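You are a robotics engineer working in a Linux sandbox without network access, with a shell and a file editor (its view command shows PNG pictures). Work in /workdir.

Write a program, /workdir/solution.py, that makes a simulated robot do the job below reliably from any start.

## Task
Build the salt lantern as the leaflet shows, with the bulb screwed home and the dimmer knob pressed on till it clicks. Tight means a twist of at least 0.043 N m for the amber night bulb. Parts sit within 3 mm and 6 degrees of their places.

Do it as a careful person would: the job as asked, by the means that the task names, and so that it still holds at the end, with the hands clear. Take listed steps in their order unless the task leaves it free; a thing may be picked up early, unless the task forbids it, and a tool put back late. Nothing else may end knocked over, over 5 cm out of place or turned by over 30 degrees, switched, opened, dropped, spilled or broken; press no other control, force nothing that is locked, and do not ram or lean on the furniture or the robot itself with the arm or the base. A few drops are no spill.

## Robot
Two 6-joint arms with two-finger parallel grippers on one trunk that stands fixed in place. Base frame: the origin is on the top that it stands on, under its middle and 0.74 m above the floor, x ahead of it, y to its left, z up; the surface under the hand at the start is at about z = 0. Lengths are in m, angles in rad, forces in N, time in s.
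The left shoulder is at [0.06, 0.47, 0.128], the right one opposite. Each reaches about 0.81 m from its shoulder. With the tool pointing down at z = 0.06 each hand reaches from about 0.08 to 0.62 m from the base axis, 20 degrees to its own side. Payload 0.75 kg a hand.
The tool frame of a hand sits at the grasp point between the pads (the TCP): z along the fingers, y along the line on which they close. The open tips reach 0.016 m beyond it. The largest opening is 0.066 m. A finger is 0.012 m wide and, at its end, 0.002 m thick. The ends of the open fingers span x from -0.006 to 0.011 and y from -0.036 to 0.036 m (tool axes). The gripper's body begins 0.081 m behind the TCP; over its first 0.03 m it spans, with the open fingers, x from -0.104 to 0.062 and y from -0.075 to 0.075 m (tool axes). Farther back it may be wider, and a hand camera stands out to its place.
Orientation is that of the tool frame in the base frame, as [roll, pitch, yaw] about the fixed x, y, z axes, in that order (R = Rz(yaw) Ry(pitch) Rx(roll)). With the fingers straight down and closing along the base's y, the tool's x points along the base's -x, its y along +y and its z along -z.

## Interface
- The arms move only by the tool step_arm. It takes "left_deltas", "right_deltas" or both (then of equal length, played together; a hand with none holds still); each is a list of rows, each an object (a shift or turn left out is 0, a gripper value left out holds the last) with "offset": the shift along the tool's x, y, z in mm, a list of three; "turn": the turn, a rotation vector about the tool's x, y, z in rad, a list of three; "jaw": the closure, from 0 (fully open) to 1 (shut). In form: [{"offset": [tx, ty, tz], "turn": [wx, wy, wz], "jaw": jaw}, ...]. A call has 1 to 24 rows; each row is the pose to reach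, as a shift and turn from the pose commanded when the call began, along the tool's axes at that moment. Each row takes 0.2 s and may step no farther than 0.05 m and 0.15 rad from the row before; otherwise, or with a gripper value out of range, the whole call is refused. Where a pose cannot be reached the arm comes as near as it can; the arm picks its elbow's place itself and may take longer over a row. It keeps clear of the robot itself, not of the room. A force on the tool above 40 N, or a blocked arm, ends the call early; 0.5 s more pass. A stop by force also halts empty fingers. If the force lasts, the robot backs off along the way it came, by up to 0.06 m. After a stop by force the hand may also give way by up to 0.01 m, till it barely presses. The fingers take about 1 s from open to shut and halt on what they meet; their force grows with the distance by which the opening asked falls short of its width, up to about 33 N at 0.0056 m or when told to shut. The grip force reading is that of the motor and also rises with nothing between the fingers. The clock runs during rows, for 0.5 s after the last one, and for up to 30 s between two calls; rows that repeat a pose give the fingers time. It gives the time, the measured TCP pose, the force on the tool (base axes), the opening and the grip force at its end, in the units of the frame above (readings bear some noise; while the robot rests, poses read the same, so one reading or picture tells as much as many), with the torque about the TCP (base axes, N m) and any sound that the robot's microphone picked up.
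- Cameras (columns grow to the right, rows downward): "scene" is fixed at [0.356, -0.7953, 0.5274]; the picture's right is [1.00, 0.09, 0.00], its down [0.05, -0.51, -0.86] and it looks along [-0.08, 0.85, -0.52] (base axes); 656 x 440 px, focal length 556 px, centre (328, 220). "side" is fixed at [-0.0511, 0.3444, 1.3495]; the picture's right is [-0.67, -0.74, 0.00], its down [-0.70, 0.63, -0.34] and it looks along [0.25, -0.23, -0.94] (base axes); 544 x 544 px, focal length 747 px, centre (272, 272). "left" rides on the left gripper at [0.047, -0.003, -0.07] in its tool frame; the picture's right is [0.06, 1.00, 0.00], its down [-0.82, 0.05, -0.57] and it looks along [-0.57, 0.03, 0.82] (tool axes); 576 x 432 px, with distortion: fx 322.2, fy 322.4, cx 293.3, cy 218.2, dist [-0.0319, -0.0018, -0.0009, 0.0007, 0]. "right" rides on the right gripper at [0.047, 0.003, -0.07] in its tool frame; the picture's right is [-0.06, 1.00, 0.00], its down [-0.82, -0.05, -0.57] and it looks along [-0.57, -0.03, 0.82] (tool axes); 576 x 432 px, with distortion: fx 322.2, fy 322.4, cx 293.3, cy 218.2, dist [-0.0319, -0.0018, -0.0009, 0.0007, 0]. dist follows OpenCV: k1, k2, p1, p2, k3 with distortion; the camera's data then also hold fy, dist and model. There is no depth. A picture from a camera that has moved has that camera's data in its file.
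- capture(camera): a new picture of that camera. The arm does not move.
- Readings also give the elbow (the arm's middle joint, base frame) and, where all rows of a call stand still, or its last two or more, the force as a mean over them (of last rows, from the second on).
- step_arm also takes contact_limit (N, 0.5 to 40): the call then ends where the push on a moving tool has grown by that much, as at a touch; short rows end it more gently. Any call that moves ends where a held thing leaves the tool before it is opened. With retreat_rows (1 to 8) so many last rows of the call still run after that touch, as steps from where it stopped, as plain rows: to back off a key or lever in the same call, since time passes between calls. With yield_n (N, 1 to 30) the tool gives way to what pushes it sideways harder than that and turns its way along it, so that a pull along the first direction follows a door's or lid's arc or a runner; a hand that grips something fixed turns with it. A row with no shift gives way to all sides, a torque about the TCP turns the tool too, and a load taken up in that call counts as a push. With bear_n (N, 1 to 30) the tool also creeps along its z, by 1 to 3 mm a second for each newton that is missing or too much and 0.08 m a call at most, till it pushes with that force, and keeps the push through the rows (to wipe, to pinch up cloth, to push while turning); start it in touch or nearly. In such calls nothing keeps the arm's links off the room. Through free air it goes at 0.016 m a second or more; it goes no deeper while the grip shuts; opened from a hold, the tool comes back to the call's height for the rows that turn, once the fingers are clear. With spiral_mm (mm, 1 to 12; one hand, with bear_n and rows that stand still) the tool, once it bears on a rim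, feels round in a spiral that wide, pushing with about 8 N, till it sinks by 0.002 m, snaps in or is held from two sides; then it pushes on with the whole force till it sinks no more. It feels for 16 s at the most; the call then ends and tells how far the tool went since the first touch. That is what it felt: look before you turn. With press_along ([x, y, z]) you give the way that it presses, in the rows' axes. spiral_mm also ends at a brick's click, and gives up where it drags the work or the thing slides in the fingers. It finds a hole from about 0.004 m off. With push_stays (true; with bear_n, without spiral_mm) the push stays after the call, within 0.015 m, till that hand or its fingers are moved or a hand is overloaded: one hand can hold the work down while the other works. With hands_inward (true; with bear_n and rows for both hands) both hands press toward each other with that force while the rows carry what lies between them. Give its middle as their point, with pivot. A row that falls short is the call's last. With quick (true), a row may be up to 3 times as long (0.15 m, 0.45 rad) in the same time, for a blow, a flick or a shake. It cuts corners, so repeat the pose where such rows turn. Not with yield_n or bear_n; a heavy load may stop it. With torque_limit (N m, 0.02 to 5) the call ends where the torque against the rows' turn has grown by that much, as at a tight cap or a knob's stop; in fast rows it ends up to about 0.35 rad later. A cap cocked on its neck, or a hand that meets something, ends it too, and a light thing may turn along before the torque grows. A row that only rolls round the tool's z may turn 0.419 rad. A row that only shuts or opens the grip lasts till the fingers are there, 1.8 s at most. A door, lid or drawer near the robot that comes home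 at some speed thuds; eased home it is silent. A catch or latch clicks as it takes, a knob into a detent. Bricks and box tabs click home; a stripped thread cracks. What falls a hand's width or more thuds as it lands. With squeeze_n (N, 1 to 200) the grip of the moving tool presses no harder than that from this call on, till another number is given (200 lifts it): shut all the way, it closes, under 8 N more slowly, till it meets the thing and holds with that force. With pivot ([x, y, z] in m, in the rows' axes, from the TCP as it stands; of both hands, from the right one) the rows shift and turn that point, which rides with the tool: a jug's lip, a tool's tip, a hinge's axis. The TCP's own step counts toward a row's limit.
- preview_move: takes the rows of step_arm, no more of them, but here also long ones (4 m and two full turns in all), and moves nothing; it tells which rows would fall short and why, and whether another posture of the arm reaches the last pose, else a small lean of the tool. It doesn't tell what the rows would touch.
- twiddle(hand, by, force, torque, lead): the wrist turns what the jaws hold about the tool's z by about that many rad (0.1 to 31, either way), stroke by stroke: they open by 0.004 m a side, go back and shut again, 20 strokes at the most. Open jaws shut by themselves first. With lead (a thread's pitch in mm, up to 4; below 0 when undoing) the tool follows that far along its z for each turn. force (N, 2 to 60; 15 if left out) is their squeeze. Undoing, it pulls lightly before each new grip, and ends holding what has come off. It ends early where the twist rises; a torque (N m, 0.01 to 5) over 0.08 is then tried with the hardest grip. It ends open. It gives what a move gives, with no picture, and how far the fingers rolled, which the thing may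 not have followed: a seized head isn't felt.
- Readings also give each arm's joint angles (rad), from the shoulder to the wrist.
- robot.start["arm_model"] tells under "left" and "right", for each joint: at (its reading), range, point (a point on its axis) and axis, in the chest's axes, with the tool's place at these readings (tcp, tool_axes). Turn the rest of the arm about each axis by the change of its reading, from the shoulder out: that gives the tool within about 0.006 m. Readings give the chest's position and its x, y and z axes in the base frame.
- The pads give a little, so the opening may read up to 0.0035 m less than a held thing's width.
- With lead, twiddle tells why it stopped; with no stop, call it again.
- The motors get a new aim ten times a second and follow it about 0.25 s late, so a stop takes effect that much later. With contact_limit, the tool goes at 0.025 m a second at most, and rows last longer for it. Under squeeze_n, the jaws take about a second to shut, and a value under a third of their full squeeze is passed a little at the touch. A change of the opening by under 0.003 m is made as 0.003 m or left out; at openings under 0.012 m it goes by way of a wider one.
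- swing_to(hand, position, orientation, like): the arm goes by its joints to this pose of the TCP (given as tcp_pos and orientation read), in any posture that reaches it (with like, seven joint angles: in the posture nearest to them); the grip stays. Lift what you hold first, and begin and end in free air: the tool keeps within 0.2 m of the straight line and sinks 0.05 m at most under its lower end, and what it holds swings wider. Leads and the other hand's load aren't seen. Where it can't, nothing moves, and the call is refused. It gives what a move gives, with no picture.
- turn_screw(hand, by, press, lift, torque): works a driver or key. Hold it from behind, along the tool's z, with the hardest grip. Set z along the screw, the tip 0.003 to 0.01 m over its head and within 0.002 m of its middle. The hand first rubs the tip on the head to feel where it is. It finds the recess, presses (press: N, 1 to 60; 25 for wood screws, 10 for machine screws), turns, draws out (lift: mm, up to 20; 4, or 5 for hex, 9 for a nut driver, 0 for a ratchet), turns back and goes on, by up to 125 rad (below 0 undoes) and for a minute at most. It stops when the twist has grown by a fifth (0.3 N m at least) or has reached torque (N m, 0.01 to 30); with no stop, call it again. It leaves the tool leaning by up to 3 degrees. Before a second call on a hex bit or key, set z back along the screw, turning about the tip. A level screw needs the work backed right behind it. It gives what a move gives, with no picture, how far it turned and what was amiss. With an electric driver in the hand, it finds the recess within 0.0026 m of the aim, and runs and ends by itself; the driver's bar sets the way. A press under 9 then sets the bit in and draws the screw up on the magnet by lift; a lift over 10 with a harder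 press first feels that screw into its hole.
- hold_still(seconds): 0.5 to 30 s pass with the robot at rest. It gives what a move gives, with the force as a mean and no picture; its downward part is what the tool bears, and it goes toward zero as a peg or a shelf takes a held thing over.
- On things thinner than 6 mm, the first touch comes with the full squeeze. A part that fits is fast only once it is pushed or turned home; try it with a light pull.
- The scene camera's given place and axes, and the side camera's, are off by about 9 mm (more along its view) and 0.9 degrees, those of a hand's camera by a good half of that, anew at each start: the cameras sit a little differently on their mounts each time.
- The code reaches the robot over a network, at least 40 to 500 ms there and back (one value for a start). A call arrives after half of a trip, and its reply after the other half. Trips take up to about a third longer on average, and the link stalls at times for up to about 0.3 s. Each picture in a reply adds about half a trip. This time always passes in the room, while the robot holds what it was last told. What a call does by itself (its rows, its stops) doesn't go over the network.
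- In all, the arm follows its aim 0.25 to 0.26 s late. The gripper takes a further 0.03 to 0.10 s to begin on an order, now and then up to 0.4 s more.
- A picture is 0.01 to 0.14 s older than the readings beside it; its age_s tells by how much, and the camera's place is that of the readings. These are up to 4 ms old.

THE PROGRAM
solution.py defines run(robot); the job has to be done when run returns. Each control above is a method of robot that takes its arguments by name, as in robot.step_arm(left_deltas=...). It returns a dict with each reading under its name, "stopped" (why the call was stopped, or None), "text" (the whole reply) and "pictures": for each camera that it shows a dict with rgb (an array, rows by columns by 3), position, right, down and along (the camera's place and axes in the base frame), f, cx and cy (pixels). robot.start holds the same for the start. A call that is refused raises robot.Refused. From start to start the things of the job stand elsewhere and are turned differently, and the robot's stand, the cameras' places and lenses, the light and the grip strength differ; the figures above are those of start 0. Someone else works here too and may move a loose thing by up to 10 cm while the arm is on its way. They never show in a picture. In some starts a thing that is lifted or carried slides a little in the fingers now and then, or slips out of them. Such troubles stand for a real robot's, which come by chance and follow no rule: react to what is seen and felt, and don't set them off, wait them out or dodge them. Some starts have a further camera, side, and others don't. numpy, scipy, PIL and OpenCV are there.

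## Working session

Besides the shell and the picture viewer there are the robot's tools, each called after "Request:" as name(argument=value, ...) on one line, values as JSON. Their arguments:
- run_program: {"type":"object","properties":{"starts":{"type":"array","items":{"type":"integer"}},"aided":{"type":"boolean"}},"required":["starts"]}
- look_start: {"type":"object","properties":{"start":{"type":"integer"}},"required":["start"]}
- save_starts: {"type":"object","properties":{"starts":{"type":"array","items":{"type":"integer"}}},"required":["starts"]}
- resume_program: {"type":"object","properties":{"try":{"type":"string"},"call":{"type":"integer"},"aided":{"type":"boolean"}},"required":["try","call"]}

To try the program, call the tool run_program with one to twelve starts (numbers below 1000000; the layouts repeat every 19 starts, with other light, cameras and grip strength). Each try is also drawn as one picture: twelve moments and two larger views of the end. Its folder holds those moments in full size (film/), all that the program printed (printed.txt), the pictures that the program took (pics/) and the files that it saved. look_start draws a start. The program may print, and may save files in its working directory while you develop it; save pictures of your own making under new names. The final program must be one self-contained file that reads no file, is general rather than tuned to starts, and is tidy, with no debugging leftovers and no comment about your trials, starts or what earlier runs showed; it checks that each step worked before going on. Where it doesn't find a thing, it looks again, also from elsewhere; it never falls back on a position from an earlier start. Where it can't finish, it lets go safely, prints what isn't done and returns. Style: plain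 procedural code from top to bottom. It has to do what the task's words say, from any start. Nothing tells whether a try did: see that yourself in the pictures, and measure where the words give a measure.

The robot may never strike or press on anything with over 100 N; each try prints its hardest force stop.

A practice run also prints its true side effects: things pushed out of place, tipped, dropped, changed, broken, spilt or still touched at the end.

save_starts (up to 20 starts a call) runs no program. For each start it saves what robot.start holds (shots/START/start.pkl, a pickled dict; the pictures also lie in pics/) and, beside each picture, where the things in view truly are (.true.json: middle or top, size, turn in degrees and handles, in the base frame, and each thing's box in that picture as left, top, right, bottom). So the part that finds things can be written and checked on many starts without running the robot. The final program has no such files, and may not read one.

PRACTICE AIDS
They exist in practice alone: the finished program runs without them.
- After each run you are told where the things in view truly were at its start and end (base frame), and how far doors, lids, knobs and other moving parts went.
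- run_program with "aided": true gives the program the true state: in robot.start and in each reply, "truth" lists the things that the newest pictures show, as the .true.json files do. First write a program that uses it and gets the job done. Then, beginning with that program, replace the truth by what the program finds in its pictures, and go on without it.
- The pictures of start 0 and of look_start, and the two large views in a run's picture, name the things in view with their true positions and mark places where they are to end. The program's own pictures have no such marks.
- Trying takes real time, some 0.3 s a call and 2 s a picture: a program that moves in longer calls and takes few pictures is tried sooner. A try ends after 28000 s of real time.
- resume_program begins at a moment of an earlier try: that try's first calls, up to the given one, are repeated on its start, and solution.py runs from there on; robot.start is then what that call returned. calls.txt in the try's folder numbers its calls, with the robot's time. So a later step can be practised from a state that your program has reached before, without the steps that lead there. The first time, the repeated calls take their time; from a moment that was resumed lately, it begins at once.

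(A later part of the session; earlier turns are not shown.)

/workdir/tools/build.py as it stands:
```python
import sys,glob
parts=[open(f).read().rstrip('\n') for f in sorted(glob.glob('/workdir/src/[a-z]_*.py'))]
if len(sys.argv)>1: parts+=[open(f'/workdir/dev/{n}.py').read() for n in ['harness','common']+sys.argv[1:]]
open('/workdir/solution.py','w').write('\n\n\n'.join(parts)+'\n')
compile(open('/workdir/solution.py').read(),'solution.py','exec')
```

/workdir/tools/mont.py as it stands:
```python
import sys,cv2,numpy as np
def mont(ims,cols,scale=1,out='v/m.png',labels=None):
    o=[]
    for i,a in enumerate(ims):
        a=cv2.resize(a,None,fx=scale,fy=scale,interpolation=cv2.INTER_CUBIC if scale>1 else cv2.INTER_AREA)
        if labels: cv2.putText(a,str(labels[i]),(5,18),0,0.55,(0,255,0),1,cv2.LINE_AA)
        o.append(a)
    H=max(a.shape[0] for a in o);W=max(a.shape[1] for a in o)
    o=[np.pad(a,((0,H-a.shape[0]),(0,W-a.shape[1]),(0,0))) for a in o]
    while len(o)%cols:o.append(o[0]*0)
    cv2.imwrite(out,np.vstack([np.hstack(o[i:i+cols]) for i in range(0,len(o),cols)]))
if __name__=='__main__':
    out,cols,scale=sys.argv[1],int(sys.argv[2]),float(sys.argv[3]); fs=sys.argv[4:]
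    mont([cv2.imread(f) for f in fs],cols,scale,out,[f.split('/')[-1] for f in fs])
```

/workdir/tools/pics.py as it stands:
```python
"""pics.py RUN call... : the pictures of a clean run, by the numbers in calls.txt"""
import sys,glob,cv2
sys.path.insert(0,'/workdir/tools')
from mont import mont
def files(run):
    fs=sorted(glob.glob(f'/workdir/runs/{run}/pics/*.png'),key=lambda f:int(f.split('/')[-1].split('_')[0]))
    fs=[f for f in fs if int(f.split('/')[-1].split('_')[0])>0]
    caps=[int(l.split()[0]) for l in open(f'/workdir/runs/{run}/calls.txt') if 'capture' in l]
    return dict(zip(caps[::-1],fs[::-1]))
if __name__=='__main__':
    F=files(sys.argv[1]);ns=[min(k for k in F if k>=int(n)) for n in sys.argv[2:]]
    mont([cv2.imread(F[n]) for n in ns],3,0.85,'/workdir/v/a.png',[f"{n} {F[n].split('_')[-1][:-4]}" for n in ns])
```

View /workdir/runs/047_start234/film.png

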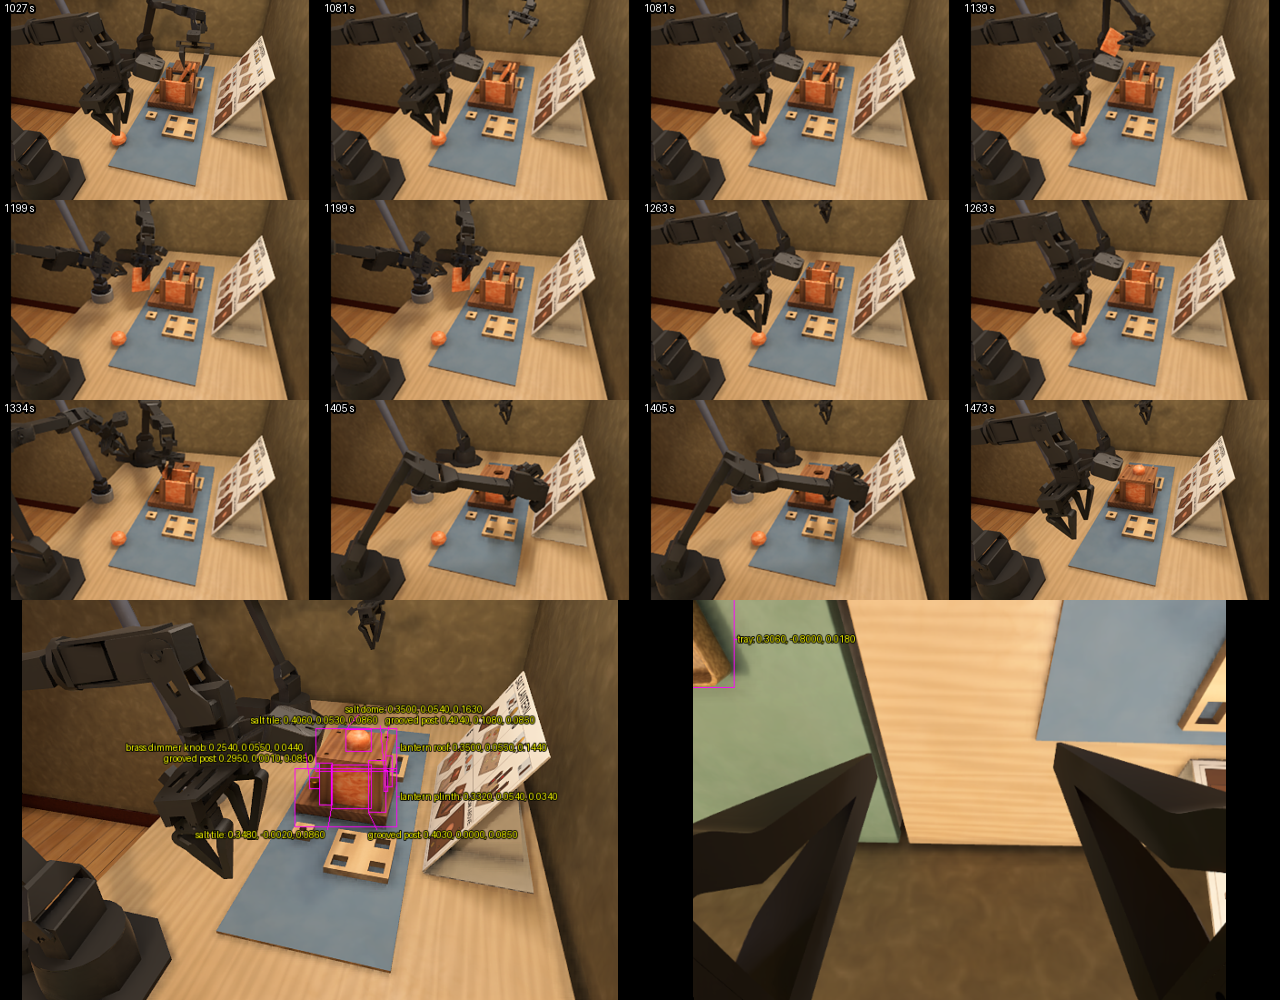

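Request:
run_program(starts=[236,237,238,239,240,241,242,243,244,245,246,247])

```text
start 236: the program ran to its end; ended at 1481 s after 591 calls; force stops 0; side effects: none; picture: runs/048_start236/film.png
truly, at the start (base frame, m): lantern plinth middle [0.331, -0.048, 0.034], turned -112.0 degrees; brass reflector middle [0.107, -0.251, 0.006], turned 134.0 degrees; grooved post middle [0.371, -0.2, 0.069], turned -90.0 degrees; grooved post middle [0.371, -0.269, 0.069], turned -90.0 degrees; grooved post middle [0.441, -0.2, 0.069], turned -90.0 degrees; grooved post middle [0.441, -0.269, 0.069], turned -90.0 degrees; salt tile middle [0.281, 0.125, 0.056], turned -90.0 degrees; salt tile middle [0.331, 0.125, 0.056], turned -90.0 degrees; salt tile middle [0.381, 0.125, 0.056], turned -90.0 degrees; salt tile middle [0.431, 0.125, 0.056], turned -90.0 degrees; lantern roof middle [0.336, 0.285, 0.026], turned -90.0 degrees; salt dome middle [0.222, -0.399, 0.027], turned -175.0 degrees; amber night bulb middle [0.314, -0.3, 0.019], turned -28.0 degrees; brass dimmer knob middle [0.355, -0.377, 0.014], turned -175.0 degrees; project board middle [0.356, -0.049, 0.011], turned -90.0 degrees; lantern leaflet middle [0.621, -0.09, 0.133], turned -90.0 degrees
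truly, at the end (base frame, m): lantern plinth middle [0.331, -0.049, 0.034], turned -112.0 degrees; brass reflector middle [0.347, -0.056, 0.042], turned 22.0 degrees; grooved post middle [0.277, -0.085, 0.085], turned 158.0 degrees; grooved post middle [0.377, -0.126, 0.085], turned -112.0 degrees; grooved post middle [0.419, -0.026, 0.085], turned -22.0 degrees; grooved post middle [0.318, 0.015, 0.085], turned 68.0 degrees; salt tile middle [0.326, -0.107, 0.086], turned 157.0 degrees; salt tile middle [0.4, -0.076, 0.086], turned -113.0 degrees; salt tile middle [0.369, -0.003, 0.086], turned 158.0 degrees; salt tile middle [0.296, -0.033, 0.086], turned -112.0 degrees; lantern roof middle [0.347, -0.055, 0.144], turned 157.0 degrees; salt dome middle [0.348, -0.054, 0.163], turned 72.0 degrees; amber night bulb middle [0.348, -0.055, 0.078], turned -2.0 degrees; brass dimmer knob middle [0.259, -0.019, 0.044], turned 69.0 degrees
The lantern is built.

start 237: the program ran to its end; ended at 1400 s after 555 calls; force stops 0; side effects: none; picture: runs/048_start237/film.png
truly, at the start (base frame, m): lantern plinth middle [0.264, 0.01, 0.034], turned 178.0 degrees; brass reflector middle [0.165, -0.271, 0.011], turned -177.0 degrees; grooved post middle [0.322, -0.14, 0.069], turned -90.0 degrees; grooved post middle [0.323, -0.21, 0.069], turned -90.0 degrees; grooved post middle [0.392, -0.139, 0.069], turned -90.0 degrees; grooved post middle [0.393, -0.209, 0.069], turned -90.0 degrees; salt tile middle [0.231, 0.185, 0.056], turned -90.0 degrees; salt tile middle [0.281, 0.185, 0.056], turned -90.0 degrees; salt tile middle [0.331, 0.185, 0.056], turned -90.0 degrees; salt tile middle [0.381, 0.186, 0.056], turned -90.0 degrees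; lantern roof middle [0.285, 0.345, 0.026], turned -90.0 degrees; salt dome middle [0.201, -0.365, 0.027], turned 8.0 degrees; amber night bulb middle [0.177, -0.175, 0.019], turned -162.0 degrees; brass dimmer knob middle [0.261, -0.297, 0.014], turned 6.0 degrees; project board middle [0.307, 0.01, 0.011], turned -90.0 degrees; lantern leaflet middle [0.562, -0.021, 0.133], turned -90.0 degrees
truly, at the end (base frame, m): lantern plinth middle [0.264, 0.01, 0.034], turned 178.0 degrees; brass reflector middle [0.263, -0.008, 0.042], turned 46.0 degrees; grooved post middle [0.315, -0.064, 0.085], turned -91.0 degrees; grooved post middle [0.208, -0.06, 0.085], turned 178.0 degrees; grooved post middle [0.211, 0.048, 0.085], turned 88.0 degrees; grooved post middle [0.319, 0.044, 0.085], turned -2.0 degrees; salt tile middle [0.319, -0.009, 0.086], turned -92.0 degrees; salt tile middle [0.264, 0.049, 0.086], turned -2.0 degrees; salt tile middle [0.208, -0.005, 0.086], turned 88.0 degrees; salt tile middle [0.261, -0.064, 0.086], turned -3.0 degrees; lantern roof middle [0.264, -0.008, 0.144], turned -2.0 degrees; salt dome middle [0.263, -0.009, 0.163], turned 2.0 degrees; amber night bulb middle [0.264, -0.008, 0.078], turned -57.0 degrees; brass dimmer knob middle [0.267, 0.088, 0.044], turned 170.0 degrees
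Setback: the dome slipped out of the fingers.
The lantern is built.

start 238: the program ran to its end; ended at 1226 s after 521 calls; force stops 0; side effects: none; picture: runs/048_start238/film.png
truly, at the start (base frame, m): lantern plinth middle [0.289, 0.003, 0.034], turned -90.0 degrees; brass reflector middle [0.195, -0.248, 0.012], turned 176.0 degrees; grooved post middle [0.323, -0.147, 0.069], turned -90.0 degrees; grooved post middle [0.323, -0.217, 0.069], turned -90.0 degrees; grooved post middle [0.393, -0.146, 0.069], turned -90.0 degrees; grooved post middle [0.393, -0.216, 0.069], turned -90.0 degrees; salt tile middle [0.23, 0.177, 0.056], turned -90.0 degrees; salt tile middle [0.28, 0.178, 0.056], turned -90.0 degrees; salt tile middle [0.33, 0.178, 0.056], turned -90.0 degrees; salt tile middle [0.38, 0.178, 0.056], turned -90.0 degrees; lantern roof middle [0.284, 0.338, 0.026], turned -90.0 degrees; salt dome middle [0.207, -0.366, 0.027], turned 171.0 degrees; amber night bulb middle [0.103, -0.128, 0.013], turned 47.0 degrees; brass dimmer knob middle [0.388, -0.265, 0.014], turned -15.0 degrees; project board middle [0.307, 0.003, 0.011], turned -90.0 degrees; lantern leaflet middle [0.567, -0.008, 0.133], turned -90.0 degrees
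truly, at the end (base frame, m): lantern plinth middle [0.289, 0.004, 0.034], turned -89.0 degrees; brass reflector middle [0.306, 0.004, 0.042], turned 88.0 degrees; grooved post middle [0.254, -0.05, 0.085], turned -179.0 degrees; grooved post middle [0.36, 0.059, 0.085], turned 1.0 degrees; grooved post middle [0.361, -0.049, 0.085], turned -89.0 degrees; grooved post middle [0.252, 0.058, 0.085], turned 90.0 degrees; salt tile middle [0.306, 0.061, 0.086], turned 1.0 degrees; salt tile middle [0.25, 0.004, 0.086], turned 91.0 degrees; salt tile middle [0.308, -0.052, 0.086], turned 0.0 degrees; salt tile middle [0.362, 0.006, 0.086], turned -89.0 degrees; lantern roof middle [0.307, 0.004, 0.144], turned 1.0 degrees; salt dome middle [0.307, 0.005, 0.163], turned 82.0 degrees; amber night bulb middle [0.307, 0.004, 0.078], turned 58.0 degrees; brass dimmer knob middle [0.211, 0.003, 0.044], turned -105.0 degrees
The lantern is built.

start 239: the program ran to its end; ended at 1318 s after 567 calls; force stops 0; side effects: none; picture: runs/048_start239/film.png
truly, at the start (base frame, m): lantern plinth middle [0.288, 0.0, 0.034], turned -90.0 degrees; brass reflector middle [0.042, -0.22, 0.006], turned -109.0 degrees; grooved post middle [0.321, -0.15, 0.069], turned -90.0 degrees; grooved post middle [0.321, -0.22, 0.069], turned -90.0 degrees; grooved post middle [0.391, -0.15, 0.069], turned -90.0 degrees; grooved post middle [0.391, -0.22, 0.069], turned -90.0 degrees; salt tile middle [0.231, 0.175, 0.056], turned -90.0 degrees; salt tile middle [0.281, 0.175, 0.056], turned -90.0 degrees; salt tile middle [0.331, 0.175, 0.056], turned -90.0 degrees; salt tile middle [0.381, 0.175, 0.056], turned -90.0 degrees; lantern roof middle [0.286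, 0.335, 0.026], turned -90.0 degrees; salt dome middle [0.159, -0.355, 0.026], turned 132.0 degrees; amber night bulb middle [0.139, 0.091, 0.013], turned -155.0 degrees; brass dimmer knob middle [0.41, -0.381, 0.014], turned -52.0 degrees; project board middle [0.306, 0.0, 0.011], turned -90.0 degrees; lantern leaflet middle [0.564, -0.024, 0.133], turned -91.0 degrees
truly, at the end (base frame, m): lantern plinth middle [0.287, -0.002, 0.034], turned -91.0 degrees; brass reflector middle [0.305, -0.003, 0.042], turned -95.0 degrees; grooved post middle [0.251, 0.052, 0.085], turned 89.0 degrees; grooved post middle [0.36, 0.051, 0.085], turned -1.0 degrees; grooved post middle [0.25, -0.056, 0.085], turned 179.0 degrees; grooved post middle [0.358, -0.057, 0.085], turned -91.0 degrees; salt tile middle [0.304, -0.058, 0.086], turned -180.0 degrees; salt tile middle [0.361, -0.002, 0.086], turned -91.0 degrees; salt tile middle [0.248, -0.001, 0.086], turned 89.0 degrees; salt tile middle [0.306, 0.054, 0.086], turned -1.0 degrees; lantern roof middle [0.305, -0.002, 0.144], turned -1.0 degrees; salt dome middle [0.306, -0.002, 0.163], turned 42.0 degrees; amber night bulb middle [0.305, -0.003, 0.078], turned -146.0 degrees; brass dimmer knob middle [0.209, -0.002, 0.044], turned -130.0 degrees
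Setback: the post slipped out of the fingers.
The lantern is built.

start 240: the program ran to its end; ended at 1324 s after 538 calls; force stops 0; side effects: none; picture: runs/048_start240/film.png
truly, at the start (base frame, m): lantern plinth middle [0.328, 0.048, 0.034], turned -90.0 degrees; brass reflector middle [0.184, -0.252, 0.009], turned 30.0 degrees; grooved post middle [0.36, -0.102, 0.069], turned -90.0 degrees; grooved post middle [0.36, -0.172, 0.069], turned -90.0 degrees; grooved post middle [0.43, -0.103, 0.069], turned -90.0 degrees; grooved post middle [0.43, -0.173, 0.069], turned -90.0 degrees; salt tile middle [0.271, 0.223, 0.056], turned -90.0 degrees; salt tile middle [0.321, 0.223, 0.056], turned -90.0 degrees; salt tile middle [0.371, 0.223, 0.056], turned -90.0 degrees; salt tile middle [0.421, 0.222, 0.056], turned -90.0 degrees; lantern roof middle [0.327, 0.383, 0.026], turned -90.0 degrees; salt dome middle [0.275, -0.272, 0.027], turned -90.0 degrees; amber night bulb middle [0.566, -0.211, 0.013], turned -156.0 degrees; brass dimmer knob middle [0.471, -0.186, 0.014], turned -80.0 degrees; project board middle [0.346, 0.048, 0.011], turned -90.0 degrees; lantern leaflet middle [0.606, 0.045, 0.133], turned -88.0 degrees
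truly, at the end (base frame, m): lantern plinth middle [0.327, 0.049, 0.034], turned -90.0 degrees; brass reflector middle [0.345, 0.05, 0.042], turned -75.0 degrees; grooved post middle [0.4, 0.104, 0.085], turned 0.0 degrees; grooved post middle [0.291, 0.104, 0.085], turned 90.0 degrees; grooved post middle [0.4, -0.005, 0.085], turned -90.0 degrees; grooved post middle [0.291, -0.004, 0.085], turned -180.0 degrees; salt tile middle [0.289, 0.05, 0.086], turned 89.0 degrees; salt tile middle [0.346, 0.106, 0.086], turned 1.0 degrees; salt tile middle [0.401, 0.049, 0.086], turned 90.0 degrees; salt tile middle [0.344, -0.006, 0.086], turned -180.0 degrees; lantern roof middle [0.346, 0.05, 0.144], turned 90.0 degrees; salt dome middle [0.345, 0.05, 0.163], turned -149.0 degrees; amber night bulb middle [0.345, 0.049, 0.078], turned 117.0 degrees; brass dimmer knob middle [0.249, 0.049, 0.044], turned -169.0 degrees; pillow mist middle [0.136, -0.77, 0.046], turned -90.0 degrees; tray middle [0.306, -0.8, 0.018], turned -90.0 degrees
Setback: the fingers did not get hold of the knob.
Setback: the bulb is not where it was.
Setback: the fingers did not get hold of the bulb.
The lantern is built.

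start 241: the program ran to its end; ended at 1368 s after 545 calls; force stops 0; side effects: none; picture: runs/048_start241/film.png
truly, at the start (base frame, m): lantern plinth middle [0.329, 0.079, 0.034], turned 96.0 degrees; brass reflector middle [0.111, -0.101, 0.006], turned -58.0 degrees; grooved post middle [0.323, -0.042, 0.069], turned -90.0 degrees; grooved post middle [0.323, -0.112, 0.069], turned -90.0 degrees; grooved post middle [0.393, -0.042, 0.069], turned -90.0 degrees; grooved post middle [0.393, -0.112, 0.069], turned -90.0 degrees; salt tile middle [0.233, 0.283, 0.056], turned -90.0 degrees; salt tile middle [0.283, 0.283, 0.056], turned -90.0 degrees; salt tile middle [0.333, 0.283, 0.056], turned -90.0 degrees; salt tile middle [0.383, 0.283, 0.056], turned -90.0 degrees; lantern roof middle [0.288, 0.443, 0.026], turned -90.0 degrees; salt dome middle [0.218, -0.176, 0.027], turned 164.0 degrees; amber night bulb middle [0.235, -0.294, 0.019], turned 52.0 degrees; brass dimmer knob middle [0.443, -0.248, 0.014], turned 52.0 degrees; project board middle [0.308, 0.108, 0.011], turned -90.0 degrees; lantern leaflet middle [0.561, 0.1, 0.133], turned -90.0 degrees
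truly, at the end (base frame, m): lantern plinth middle [0.329, 0.079, 0.034], turned 96.0 degrees; brass reflector middle [0.311, 0.078, 0.042], turned 37.0 degrees; grooved post middle [0.36, 0.137, 0.085], turned 6.0 degrees; grooved post middle [0.37, 0.029, 0.085], turned -84.0 degrees; grooved post middle [0.252, 0.126, 0.085], turned 96.0 degrees; grooved post middle [0.262, 0.019, 0.085], turned -174.0 degrees; salt tile middle [0.367, 0.083, 0.086], turned 96.0 degrees; salt tile middle [0.317, 0.023, 0.086], turned 6.0 degrees; salt tile middle [0.305, 0.134, 0.086], turned 6.0 degrees; salt tile middle [0.255, 0.073, 0.086], turned 95.0 degrees; lantern roof middle [0.312, 0.077, 0.144], turned 6.0 degrees; salt dome middle [0.311, 0.078, 0.163], turned 3.0 degrees; amber night bulb middle [0.311, 0.078, 0.078], turned -20.0 degrees; brass dimmer knob middle [0.407, 0.087, 0.044], turned 12.0 degrees; tray middle [0.256, -0.75, 0.018], turned -90.0 degrees; project board middle [0.308, 0.107, 0.011], turned -90.0 degrees
The lantern is built.

start 242: the program ran to its end; ended at 1542 s after 598 calls; force stops 0; side effects: none; picture: runs/048_start242/film.png
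truly, at the start (base frame, m): lantern plinth middle [0.328, 0.056, 0.034], turned -89.0 degrees; brass reflector middle [0.225, -0.187, 0.012], turned 37.0 degrees; grooved post middle [0.363, -0.093, 0.069], turned -89.0 degrees; grooved post middle [0.364, -0.163, 0.069], turned -89.0 degrees; grooved post middle [0.433, -0.092, 0.069], turned -89.0 degrees; grooved post middle [0.434, -0.162, 0.069], turned -89.0 degrees; salt tile middle [0.269, 0.23, 0.056], turned -89.0 degrees; salt tile middle [0.319, 0.231, 0.056], turned -89.0 degrees; salt tile middle [0.369, 0.232, 0.056], turned -89.0 degrees; salt tile middle [0.419, 0.233, 0.056], turned -89.0 degrees; lantern roof middle [0.321, 0.391, 0.026], turned -89.0 degrees; salt dome middle [0.221, -0.302, 0.027], turned 141.0 degrees; amber night bulb middle [0.304, -0.352, 0.019], turned 36.0 degrees; brass dimmer knob middle [0.386, -0.334, 0.014], turned 146.0 degrees; project board middle [0.346, 0.056, 0.011], turned -89.0 degrees; lantern leaflet middle [0.617, 0.043, 0.133], turned -89.0 degrees
truly, at the end (base frame, m): lantern plinth middle [0.327, 0.057, 0.034], turned -89.0 degrees; brass reflector middle [0.345, 0.058, 0.042], turned 158.0 degrees; grooved post middle [0.398, 0.113, 0.085], turned 1.0 degrees; grooved post middle [0.29, 0.111, 0.085], turned 91.0 degrees; grooved post middle [0.345, -0.276, 0.019], turned 89.0 degrees; grooved post middle [0.291, 0.003, 0.085], turned -179.0 degrees; salt tile middle [0.268, 0.23, 0.056], turned -89.0 degrees; salt tile middle [0.347, 0.01, 0.086], turned -167.0 degrees; salt tile middle [0.134, 0.247, 0.05], turned 150.0 degrees; salt tile middle [0.418, 0.232, 0.056], turned -89.0 degrees; lantern roof middle [0.321, 0.391, 0.026], turned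 -89.0 degrees; salt dome middle [0.221, -0.302, 0.027], turned 141.0 degrees; amber night bulb middle [0.345, 0.058, 0.078], turned 169.0 degrees; brass dimmer knob middle [0.249, 0.056, 0.044], turned -127.0 degrees; tray middle [0.306, -0.8, 0.018], turned -90.0 degrees
Setback: the tile does not go in.
Setback: a part that was built in is not seen in its place.
A post has left its place.
Setback: the post cannot be brought over its place.
Setback: the post cannot be brought over its place.
Setback: the post cannot be handed over.
Setback: the post cannot be handed over.
Setback: the post seems to lie where the hands cannot take it.
Setback: the post seems to lie where the hands cannot take it.
Setback: the post cannot be handed over.
Not done: post, tile, tile, tile, roof, dome.

start 243: the program ran to its end; ended at 1333 s after 538 calls; force stops 0; side effects: none; picture: runs/048_start243/film.png
truly, at the start (base frame, m): lantern plinth middle [0.269, -0.002, 0.034], turned 10.0 degrees; brass reflector middle [0.184, -0.202, 0.012], turned -109.0 degrees; grooved post middle [0.321, -0.15, 0.069], turned -90.0 degrees; grooved post middle [0.321, -0.22, 0.069], turned -90.0 degrees; grooved post middle [0.391, -0.15, 0.069], turned -90.0 degrees; grooved post middle [0.391, -0.22, 0.069], turned -90.0 degrees; salt tile middle [0.231, 0.175, 0.056], turned -90.0 degrees; salt tile middle [0.281, 0.175, 0.056], turned -90.0 degrees; salt tile middle [0.331, 0.175, 0.056], turned -90.0 degrees; salt tile middle [0.381, 0.175, 0.056], turned -90.0 degrees; lantern roof middle [0.286, 0.335, 0.026], turned -90.0 degrees; salt dome middle [0.236, -0.32, 0.027], turned -90.0 degrees; amber night bulb middle [0.292, -0.312, 0.019], turned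 95.0 degrees; brass dimmer knob middle [0.214, -0.406, 0.014], turned -12.0 degrees; project board middle [0.306, 0.0, 0.011], turned -90.0 degrees; lantern leaflet middle [0.567, 0.001, 0.133], turned -89.0 degrees
truly, at the end (base frame, m): lantern plinth middle [0.269, -0.002, 0.034], turned 10.0 degrees; brass reflector middle [0.266, 0.015, 0.042], turned -98.0 degrees; grooved post middle [0.311, 0.078, 0.085], turned 10.0 degrees; grooved post middle [0.222, -0.047, 0.085], turned -171.0 degrees; grooved post middle [0.329, -0.029, 0.085], turned -80.0 degrees; grooved post middle [0.204, 0.06, 0.085], turned 100.0 degrees; salt tile middle [0.277, -0.039, 0.086], turned -170.0 degrees; salt tile middle [0.322, 0.025, 0.086], turned -80.0 degrees; salt tile middle [0.257, 0.071, 0.086], turned 10.0 degrees; salt tile middle [0.212, 0.007, 0.086], turned -80.0 degrees; lantern roof middle [0.267, 0.015, 0.144], turned 9.0 degrees; salt dome middle [0.267, 0.016, 0.163], turned 130.0 degrees; amber night bulb middle [0.266, 0.015, 0.078], turned 118.0 degrees; brass dimmer knob middle [0.282, -0.079, 0.044], turned 2.0 degrees
The lantern is built.

start 244: the program ran to its end; ended at 1166 s after 519 calls; force stops 0; side effects: none; picture: runs/048_start244/film.png
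truly, at the start (base frame, m): lantern plinth middle [0.262, -0.042, 0.034], turned -96.0 degrees; brass reflector middle [0.144, -0.286, 0.009], turned -52.0 degrees; grooved post middle [0.321, -0.2, 0.069], turned -90.0 degrees; grooved post middle [0.321, -0.27, 0.069], turned -90.0 degrees; grooved post middle [0.391, -0.2, 0.069], turned -90.0 degrees; grooved post middle [0.391, -0.27, 0.069], turned -90.0 degrees; salt tile middle [0.231, 0.125, 0.056], turned -90.0 degrees; salt tile middle [0.281, 0.125, 0.056], turned -90.0 degrees; salt tile middle [0.331, 0.125, 0.056], turned -90.0 degrees; salt tile middle [0.381, 0.125, 0.056], turned -90.0 degrees; lantern roof middle [0.286, 0.285, 0.026], turned -90.0 degrees; salt dome middle [0.182, -0.376, 0.027], turned 120.0 degrees; amber night bulb middle [0.434, -0.29, 0.019], turned 149.0 degrees; brass dimmer knob middle [0.261, -0.33, 0.014], turned 23.0 degrees; project board middle [0.306, -0.05, 0.011], turned -90.0 degrees; lantern leaflet middle [0.564, -0.124, 0.133], turned -89.0 degrees
truly, at the end (base frame, m): lantern plinth middle [0.262, -0.043, 0.034], turned -96.0 degrees; brass reflector middle [0.281, -0.045, 0.042], turned -149.0 degrees; grooved post middle [0.339, 0.004, 0.085], turned -6.0 degrees; grooved post middle [0.232, 0.015, 0.085], turned 84.0 degrees; grooved post middle [0.221, -0.093, 0.085], turned 173.0 degrees; grooved post middle [0.328, -0.104, 0.085], turned -97.0 degrees; salt tile middle [0.274, -0.1, 0.086], turned 175.0 degrees; salt tile middle [0.336, -0.051, 0.086], turned -95.0 degrees; salt tile middle [0.224, -0.039, 0.086], turned -95.0 degrees; salt tile middle [0.285, 0.011, 0.086], turned 174.0 degrees; lantern roof middle [0.281, -0.044, 0.144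], turned -6.0 degrees; salt dome middle [0.28, -0.045, 0.163], turned 22.0 degrees; amber night bulb middle [0.28, -0.045, 0.078], turned 45.0 degrees; brass dimmer knob middle [0.185, -0.035, 0.044], turned -72.0 degrees; lantern leaflet middle [0.564, -0.124, 0.133], turned -89.0 degrees
Setback: the knob is out of reach.
Setback: the knob is out of reach.
Setback: the knob is out of reach.
Setback: the knob is out of reach.
The lantern is built.

start 245: the program ran to its end; ended at 1387 s after 578 calls; force stops 0; side effects: none; picture: runs/048_start245/film.png
truly, at the start (base frame, m): lantern plinth middle [0.338, -0.05, 0.034], turned -90.0 degrees; brass reflector middle [0.214, -0.293, 0.012], turned 136.0 degrees; grooved post middle [0.371, -0.2, 0.069], turned -90.0 degrees; grooved post middle [0.371, -0.27, 0.069], turned -90.0 degrees; grooved post middle [0.441, -0.2, 0.069], turned -90.0 degrees; grooved post middle [0.441, -0.27, 0.069], turned -90.0 degrees; salt tile middle [0.281, 0.125, 0.056], turned -90.0 degrees; salt tile middle [0.331, 0.125, 0.056], turned -90.0 degrees; salt tile middle [0.381, 0.125, 0.056], turned -90.0 degrees; salt tile middle [0.431, 0.125, 0.056], turned -90.0 degrees; lantern roof middle [0.336, 0.285, 0.026], turned -90.0 degrees; salt dome middle [0.257, -0.424, 0.027], turned 95.0 degrees; amber night bulb middle [0.202, -0.168, 0.013], turned -87.0 degrees; brass dimmer knob middle [0.448, -0.382, 0.014], turned -115.0 degrees; project board middle [0.356, -0.05, 0.011], turned -90.0 degrees; lantern leaflet middle [0.617, -0.078, 0.133], turned -91.0 degrees
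truly, at the end (base frame, m): lantern plinth middle [0.338, -0.05, 0.034], turned -90.0 degrees; brass reflector middle [0.356, -0.051, 0.042], turned 40.0 degrees; grooved post middle [0.303, 0.004, 0.085], turned 90.0 degrees; grooved post middle [0.41, 0.003, 0.085], turned 1.0 degrees; grooved post middle [0.302, -0.104, 0.085], turned -179.0 degrees; grooved post middle [0.41, -0.105, 0.085], turned -90.0 degrees; salt tile middle [0.357, -0.106, 0.086], turned 180.0 degrees; salt tile middle [0.413, -0.052, 0.086], turned -90.0 degrees; salt tile middle [0.356, 0.005, 0.086], turned -1.0 degrees; salt tile middle [0.301, -0.049, 0.086], turned -91.0 degrees; lantern roof middle [0.357, -0.05, 0.144], turned 90.0 degrees; salt dome middle [0.356, -0.05, 0.163], turned 6.0 degrees; amber night bulb middle [0.356, -0.05, 0.078], turned 92.0 degrees; brass dimmer knob middle [0.26, -0.05, 0.044], turned 152.0 degrees
Setback: the reflector slipped out of the fingers.
Setback: the reflector slipped out of the fingers.
The lantern is built.

start 246: the program ran to its end; ended at 1198 s after 515 calls; force stops 0; side effects: none; picture: runs/048_start246/film.png
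truly, at the start (base frame, m): lantern plinth middle [0.252, 0.121, 0.034], turned 95.0 degrees; brass reflector middle [0.202, -0.126, 0.012], turned -172.0 degrees; grooved post middle [0.321, -0.05, 0.069], turned -90.0 degrees; grooved post middle [0.321, -0.12, 0.069], turned -90.0 degrees; grooved post middle [0.391, -0.05, 0.069], turned -90.0 degrees; grooved post middle [0.391, -0.12, 0.069], turned -90.0 degrees; salt tile middle [0.231, 0.275, 0.056], turned -90.0 degrees; salt tile middle [0.281, 0.275, 0.056], turned -90.0 degrees; salt tile middle [0.331, 0.275, 0.056], turned -90.0 degrees; salt tile middle [0.381, 0.275, 0.056], turned -90.0 degrees; lantern roof middle [0.286, 0.435, 0.026], turned -90.0 degrees; salt dome middle [0.202, -0.222, 0.027], turned -132.0 degrees; amber night bulb middle [0.352, -0.218, 0.019], turned -90.0 degrees; brass dimmer knob middle [0.32, -0.169, 0.014], turned 109.0 degrees; project board middle [0.306, 0.1, 0.011], turned -90.0 degrees; lantern leaflet middle [0.564, 0.088, 0.133], turned -89.0 degrees
truly, at the end (base frame, m): lantern plinth middle [0.251, 0.121, 0.034], turned 95.0 degrees; brass reflector middle [0.233, 0.119, 0.042], turned -62.0 degrees; grooved post middle [0.283, 0.178, 0.085], turned 5.0 degrees; grooved post middle [0.183, 0.061, 0.085], turned -175.0 degrees; grooved post middle [0.175, 0.17, 0.085], turned 95.0 degrees; grooved post middle [0.291, 0.071, 0.085], turned -84.0 degrees; salt tile middle [0.176, 0.115, 0.086], turned -86.0 degrees; salt tile middle [0.238, 0.063, 0.086], turned -175.0 degrees; salt tile middle [0.228, 0.176, 0.086], turned 4.0 degrees; salt tile middle [0.289, 0.125, 0.086], turned -86.0 degrees; lantern roof middle [0.234, 0.12, 0.144], turned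 5.0 degrees; salt dome middle [0.233, 0.12, 0.163], turned 68.0 degrees; amber night bulb middle [0.233, 0.12, 0.078], turned -159.0 degrees; brass dimmer knob middle [0.329, 0.128, 0.044], turned 54.0 degrees; tray middle [0.256, -0.75, 0.018], turned -90.0 degrees; pillow mist middle [0.086, -0.72, 0.046], turned -90.0 degrees
The lantern is built.

start 247: the program ran to its end; ended at 1204 s after 554 calls; force stops 0; side effects: none; picture: runs/048_start247/film.png
truly, at the start (base frame, m): lantern plinth middle [0.332, 0.027, 0.034], turned -90.0 degrees; brass reflector middle [0.2, -0.252, 0.011], turned 133.0 degrees; grooved post middle [0.364, -0.124, 0.069], turned -90.0 degrees; grooved post middle [0.363, -0.194, 0.069], turned -90.0 degrees; grooved post middle [0.434, -0.124, 0.069], turned -90.0 degrees; grooved post middle [0.433, -0.194, 0.069], turned -90.0 degrees; salt tile middle [0.276, 0.202, 0.056], turned -90.0 degrees; salt tile middle [0.326, 0.202, 0.056], turned -90.0 degrees; salt tile middle [0.376, 0.201, 0.056], turned -90.0 degrees; salt tile middle [0.426, 0.201, 0.056], turned -90.0 degrees; lantern roof middle [0.332, 0.362, 0.026], turned -90.0 degrees; salt dome middle [0.24, -0.346, 0.027], turned 77.0 degrees; amber night bulb middle [0.383, -0.273, 0.019], turned 68.0 degrees; brass dimmer knob middle [0.458, -0.324, 0.014], turned 37.0 degrees; project board middle [0.35, 0.026, 0.011], turned -90.0 degrees; lantern leaflet middle [0.614, 0.08, 0.133], turned -92.0 degrees
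truly, at the end (base frame, m): lantern plinth middle [0.331, 0.028, 0.034], turned -90.0 degrees; brass reflector middle [0.349, 0.028, 0.042], turned 29.0 degrees; grooved post middle [0.404, 0.082, 0.085], turned 0.0 degrees; grooved post middle [0.295, 0.082, 0.085], turned 90.0 degrees; grooved post middle [0.404, -0.026, 0.085], turned -90.0 degrees; grooved post middle [0.295, -0.026, 0.085], turned -179.0 degrees; salt tile middle [0.349, 0.084, 0.086], turned 0.0 degrees; salt tile middle [0.293, 0.029, 0.086], turned 90.0 degrees; salt tile middle [0.351, -0.028, 0.086], turned 0.0 degrees; salt tile middle [0.406, 0.027, 0.086], turned -90.0 degrees; lantern roof middle [0.35, 0.029, 0.144], turned 0.0 degrees; salt dome middle [0.349, 0.028, 0.163], turned -59.0 degrees; brass dimmer knob middle [0.253, 0.028, 0.044], turned -54.0 degrees
Setback: the post slipped out of the fingers.
The lantern is built.
```

```bash
cd /workdir; cat tools/measure.py; head -3 v/end039.txt | cut -c1-400; grep -n -v "step_arm\|capture" runs/048_start242/calls.txt | head; wc -l runs/048_start242/calls.txt
```

```text
"""rows: start | plinth | reflector | posts | tiles | roof | dome | bulb | knob  (mm, deg) as told after the run"""
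import sys,numpy as np
def R(a): a=np.radians(a);return np.array([[np.cos(a),-np.sin(a)],[np.sin(a),np.cos(a)]])
def wrap(a,p): return (a+p/2)%p-p/2
for line in open(sys.argv[1]):
    if not line.strip(): continue
    s,*f=[x.strip() for x in line.split('|')]
    f=[[np.array(t.split(),float) for t in x.split(',') if t.strip()] for x in f]
    (p,),refl,posts,tiles,roof,dome,bulb,knob=f
    o=p[:2]+R(p[3])@(0,18);loc=lambda t:np.r_[R(-p[3])@(t[:2]-o),t[2]]
    out={}
    def worst(name,ts,places,period):
        d=[];a=[0];used=set()
        for t in ts:
            e=[np.linalg.norm(loc(t)-q[:3]) for q in places];i=int(np.argmin(e));used.add(i);d.append(e[i])
            if period: a.append(abs(wrap(t[3]-p[3]-places[i][3],period)))
        out[name]=f'{max(d):.1f}/{max(a):.0f}' if d and len(used)==len(places) else 'n/a'
    worst('refl',refl,[np.array((0,0,42.))],0);worst('bulb',bulb,[np.array((0,0,78.))],0);worst('knob',knob,[np.array((0,-96,44.))],0)
    worst('posts',posts,[np.r_[R(90*k)@(54,-54),85,90*k-90] for k in range(4)],360)
    worst('tiles',tiles,[np.r_[R(90*k)@(56.2,0),86,90*k+90] for k in range(4)],180)
    worst('roof',roof,[np.array((0,0,144.,0))],90);worst('dome',dome,[np.array((0,0,163.))],0)
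    print(s,out)
200|289 3 34 -90|307 3 42|253 -52 85 -180,360 57 85 0,361 -51 85 -90,253 57 85 90|306 -53 86 -179,363 3 86 91,306 59 86 0,250 2 86 90|306 4 144 0|306 4 163|307 3 78|211 2 44
201|289 -1 34 -91|307 -2 42|252 -55 85 179,362 51 85 -1,360 -57 85 -90,254 54 85 89|306 -58 86 179,363 -3 86 -91,251 -1 86 -91,308 54 86 -1|307 -1 144 -1|308 -2 163|307 -2 78|211 0 44
202|328 48 34 -90|347 48 42|400 102 85 0,292 102 85 89,400 -7 85 -90,291 -6 85 180|346 104 86 0,289 48 86 89,402 47 86 -90,345 -8 86 179|347 48 144 90|347 49 163|346 48 78|250 48 44
1:1 1.0 s swing_to
6:6 7.3 s swing_to
151:151 373.4 s twiddle
157:157 381.9 s swing_to
184:184 467.4 s twiddle
185:185 479.8 s twiddle
195:195 504.5 s swing_to
598 runs/048_start242/calls.txt
```

View /workdir/runs/048_start242/film.png

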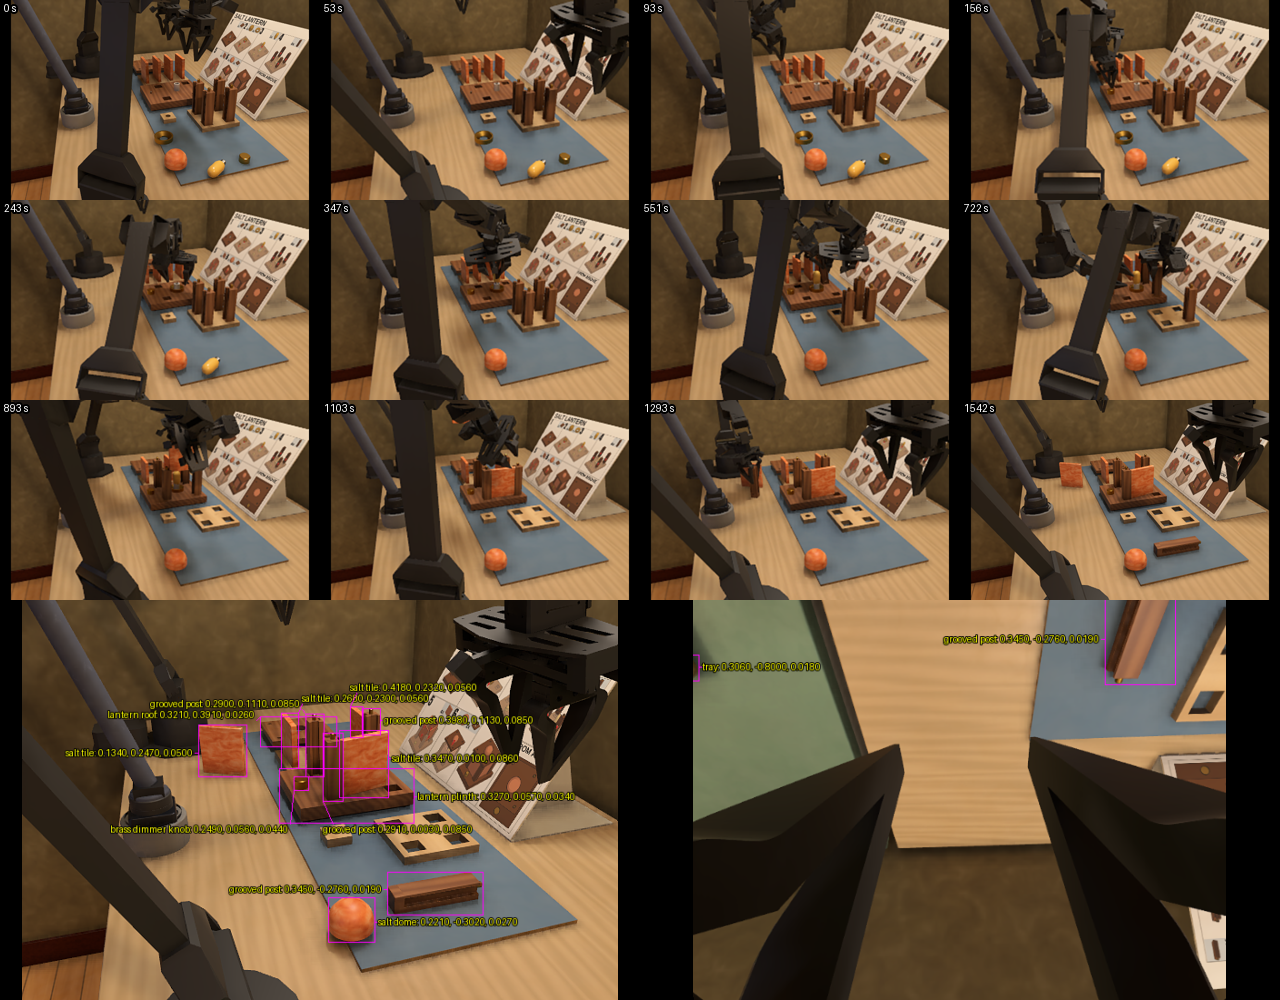

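```bash
cd /workdir; awk '$2>840 && /capture/ {printf "%s:%s ", $1, $2}' runs/048_start242/calls.txt; echo; python3 tools/pics.py 048_start242 372 373 380 381 384 385 396 397 402 403 406 407
```

```text
326:849.1 328:852.2 333:863.7 339:881.2 340:881.7 343:887.7 344:888.2 346:893.6 347:894.2 351:906.8 352:907.5 355:914.5 356:915.1 360:927.9 362:931.3 367:942.5 374:966.0 375:966.5 377:971.4 378:971.9 380:975.3 381:975.8 384:981.7 385:982.2 387:987.1 388:987.8 390:991.2 391:991.7 394:998.0 395:998.5 397:1003.2 398:1003.8 400:1007.3 401:1007.8 404:1014.3 405:1014.8 407:1020.2 408:1020.8 410:1024.3 411:1024.8 414:1031.3 415:1031.9 417:1036.8 418:1037.4 420:1041.0 421:1041.5 424:1048.4 425:1049.0 427:1053.7 428:1054.3 430:1057.8 431:1058.3 439:1082.3 440:1082.8 442:1087.9 443:1088.4 445:1091.7 446:1092.2 449:1103.7 451:1109.0 454:1116.8 459:1136.1 468:1168.1 470:1172.4 474:1187.8 480:1208.8 482:1212.0 487:1223.2 492:1238.4 493:1238.9 496:1246.9 497:1247.5 500:1255.8 501:1256.4 505:1271.9 509:1287.6 516:1309.0 518:1311.9 523:1323.5 530:1346.4 531:1347.0 534:1354.9 535:1355.4 538:1363.6 539:1364.1 545:1392.2 548:1399.1 550:1402.2 556:1416.2 561:1439.3 567:1457.9 570:1466.0 572:1470.9 575:1481.4 577:1486.2 580:1494.3 584:1507.7 586:1510.4 591:1519.5 593:1523.9 
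```

View /workdir/v/a.png

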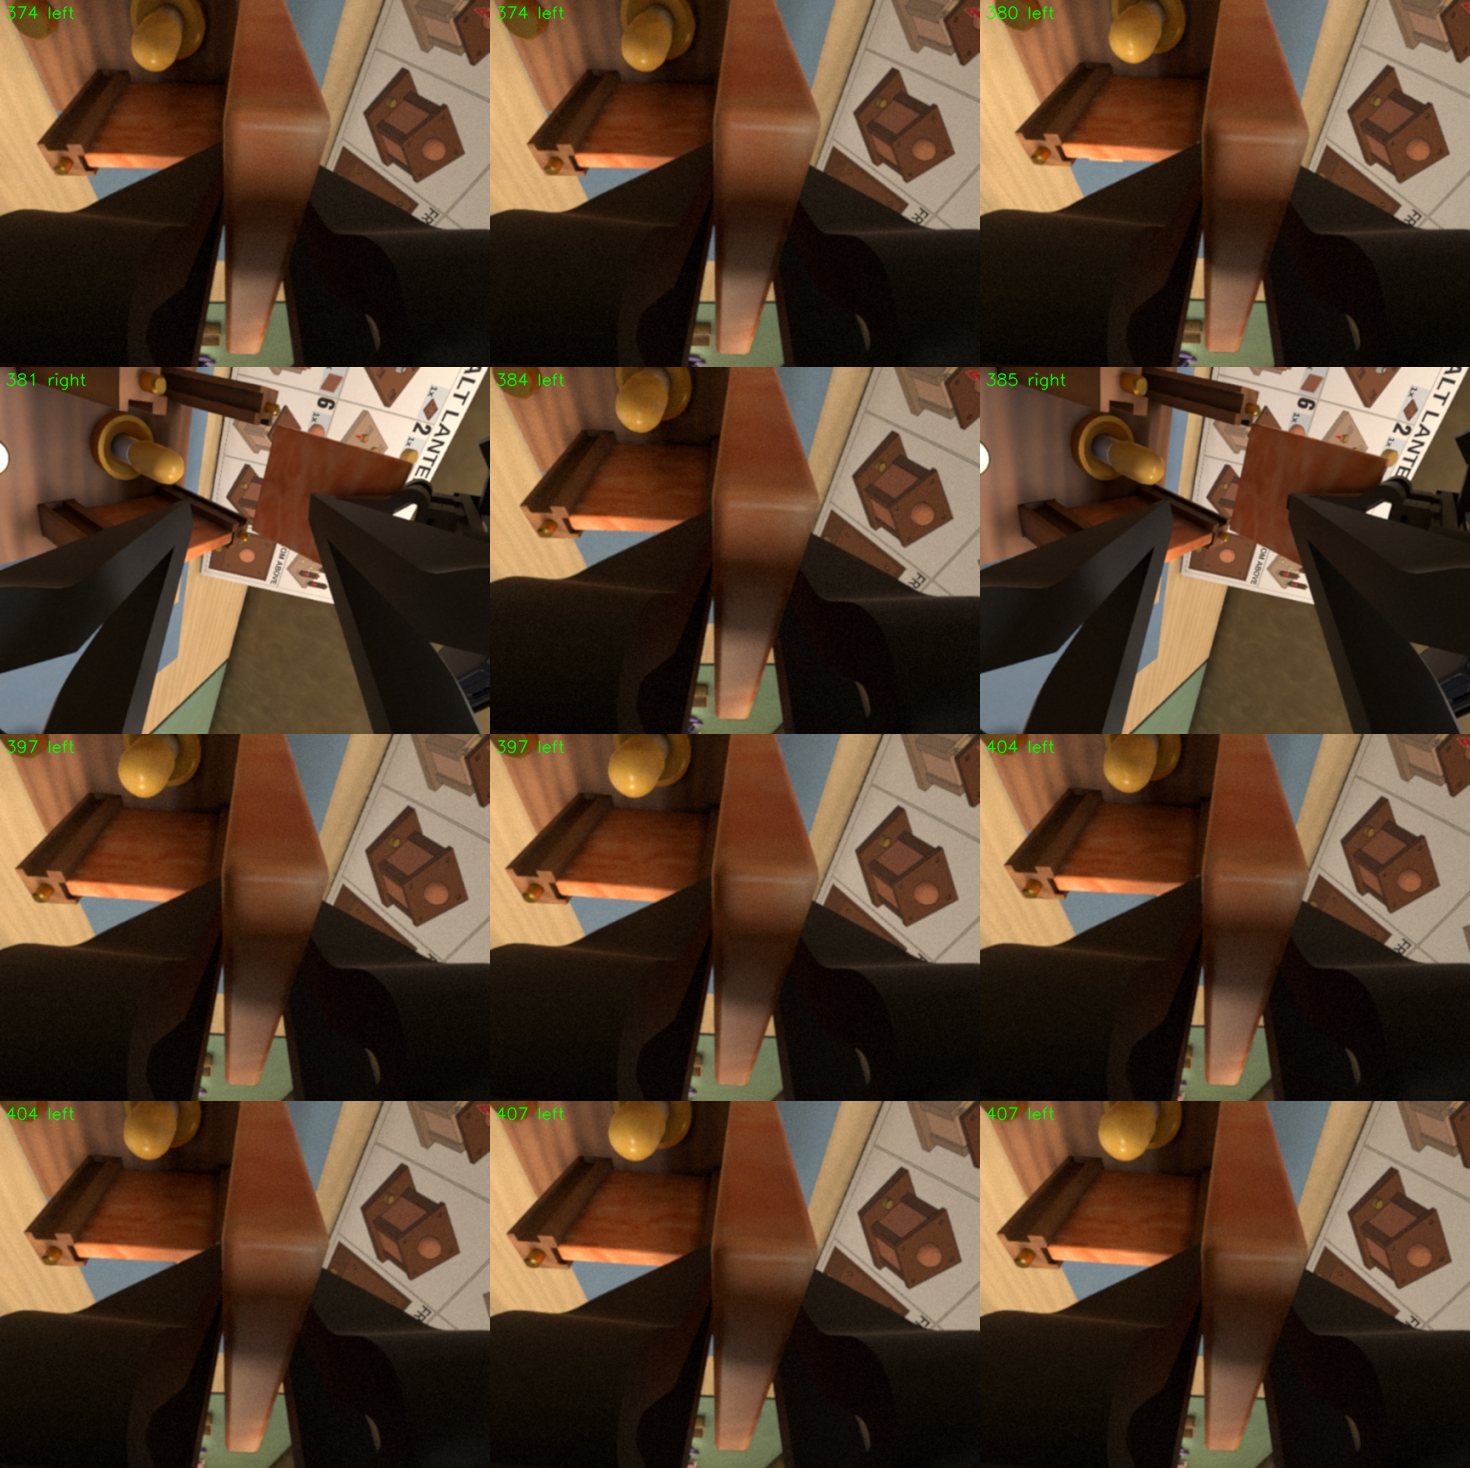

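```bash
cd /workdir; python3 tools/build.py lay full
```

```text
(no output)
```

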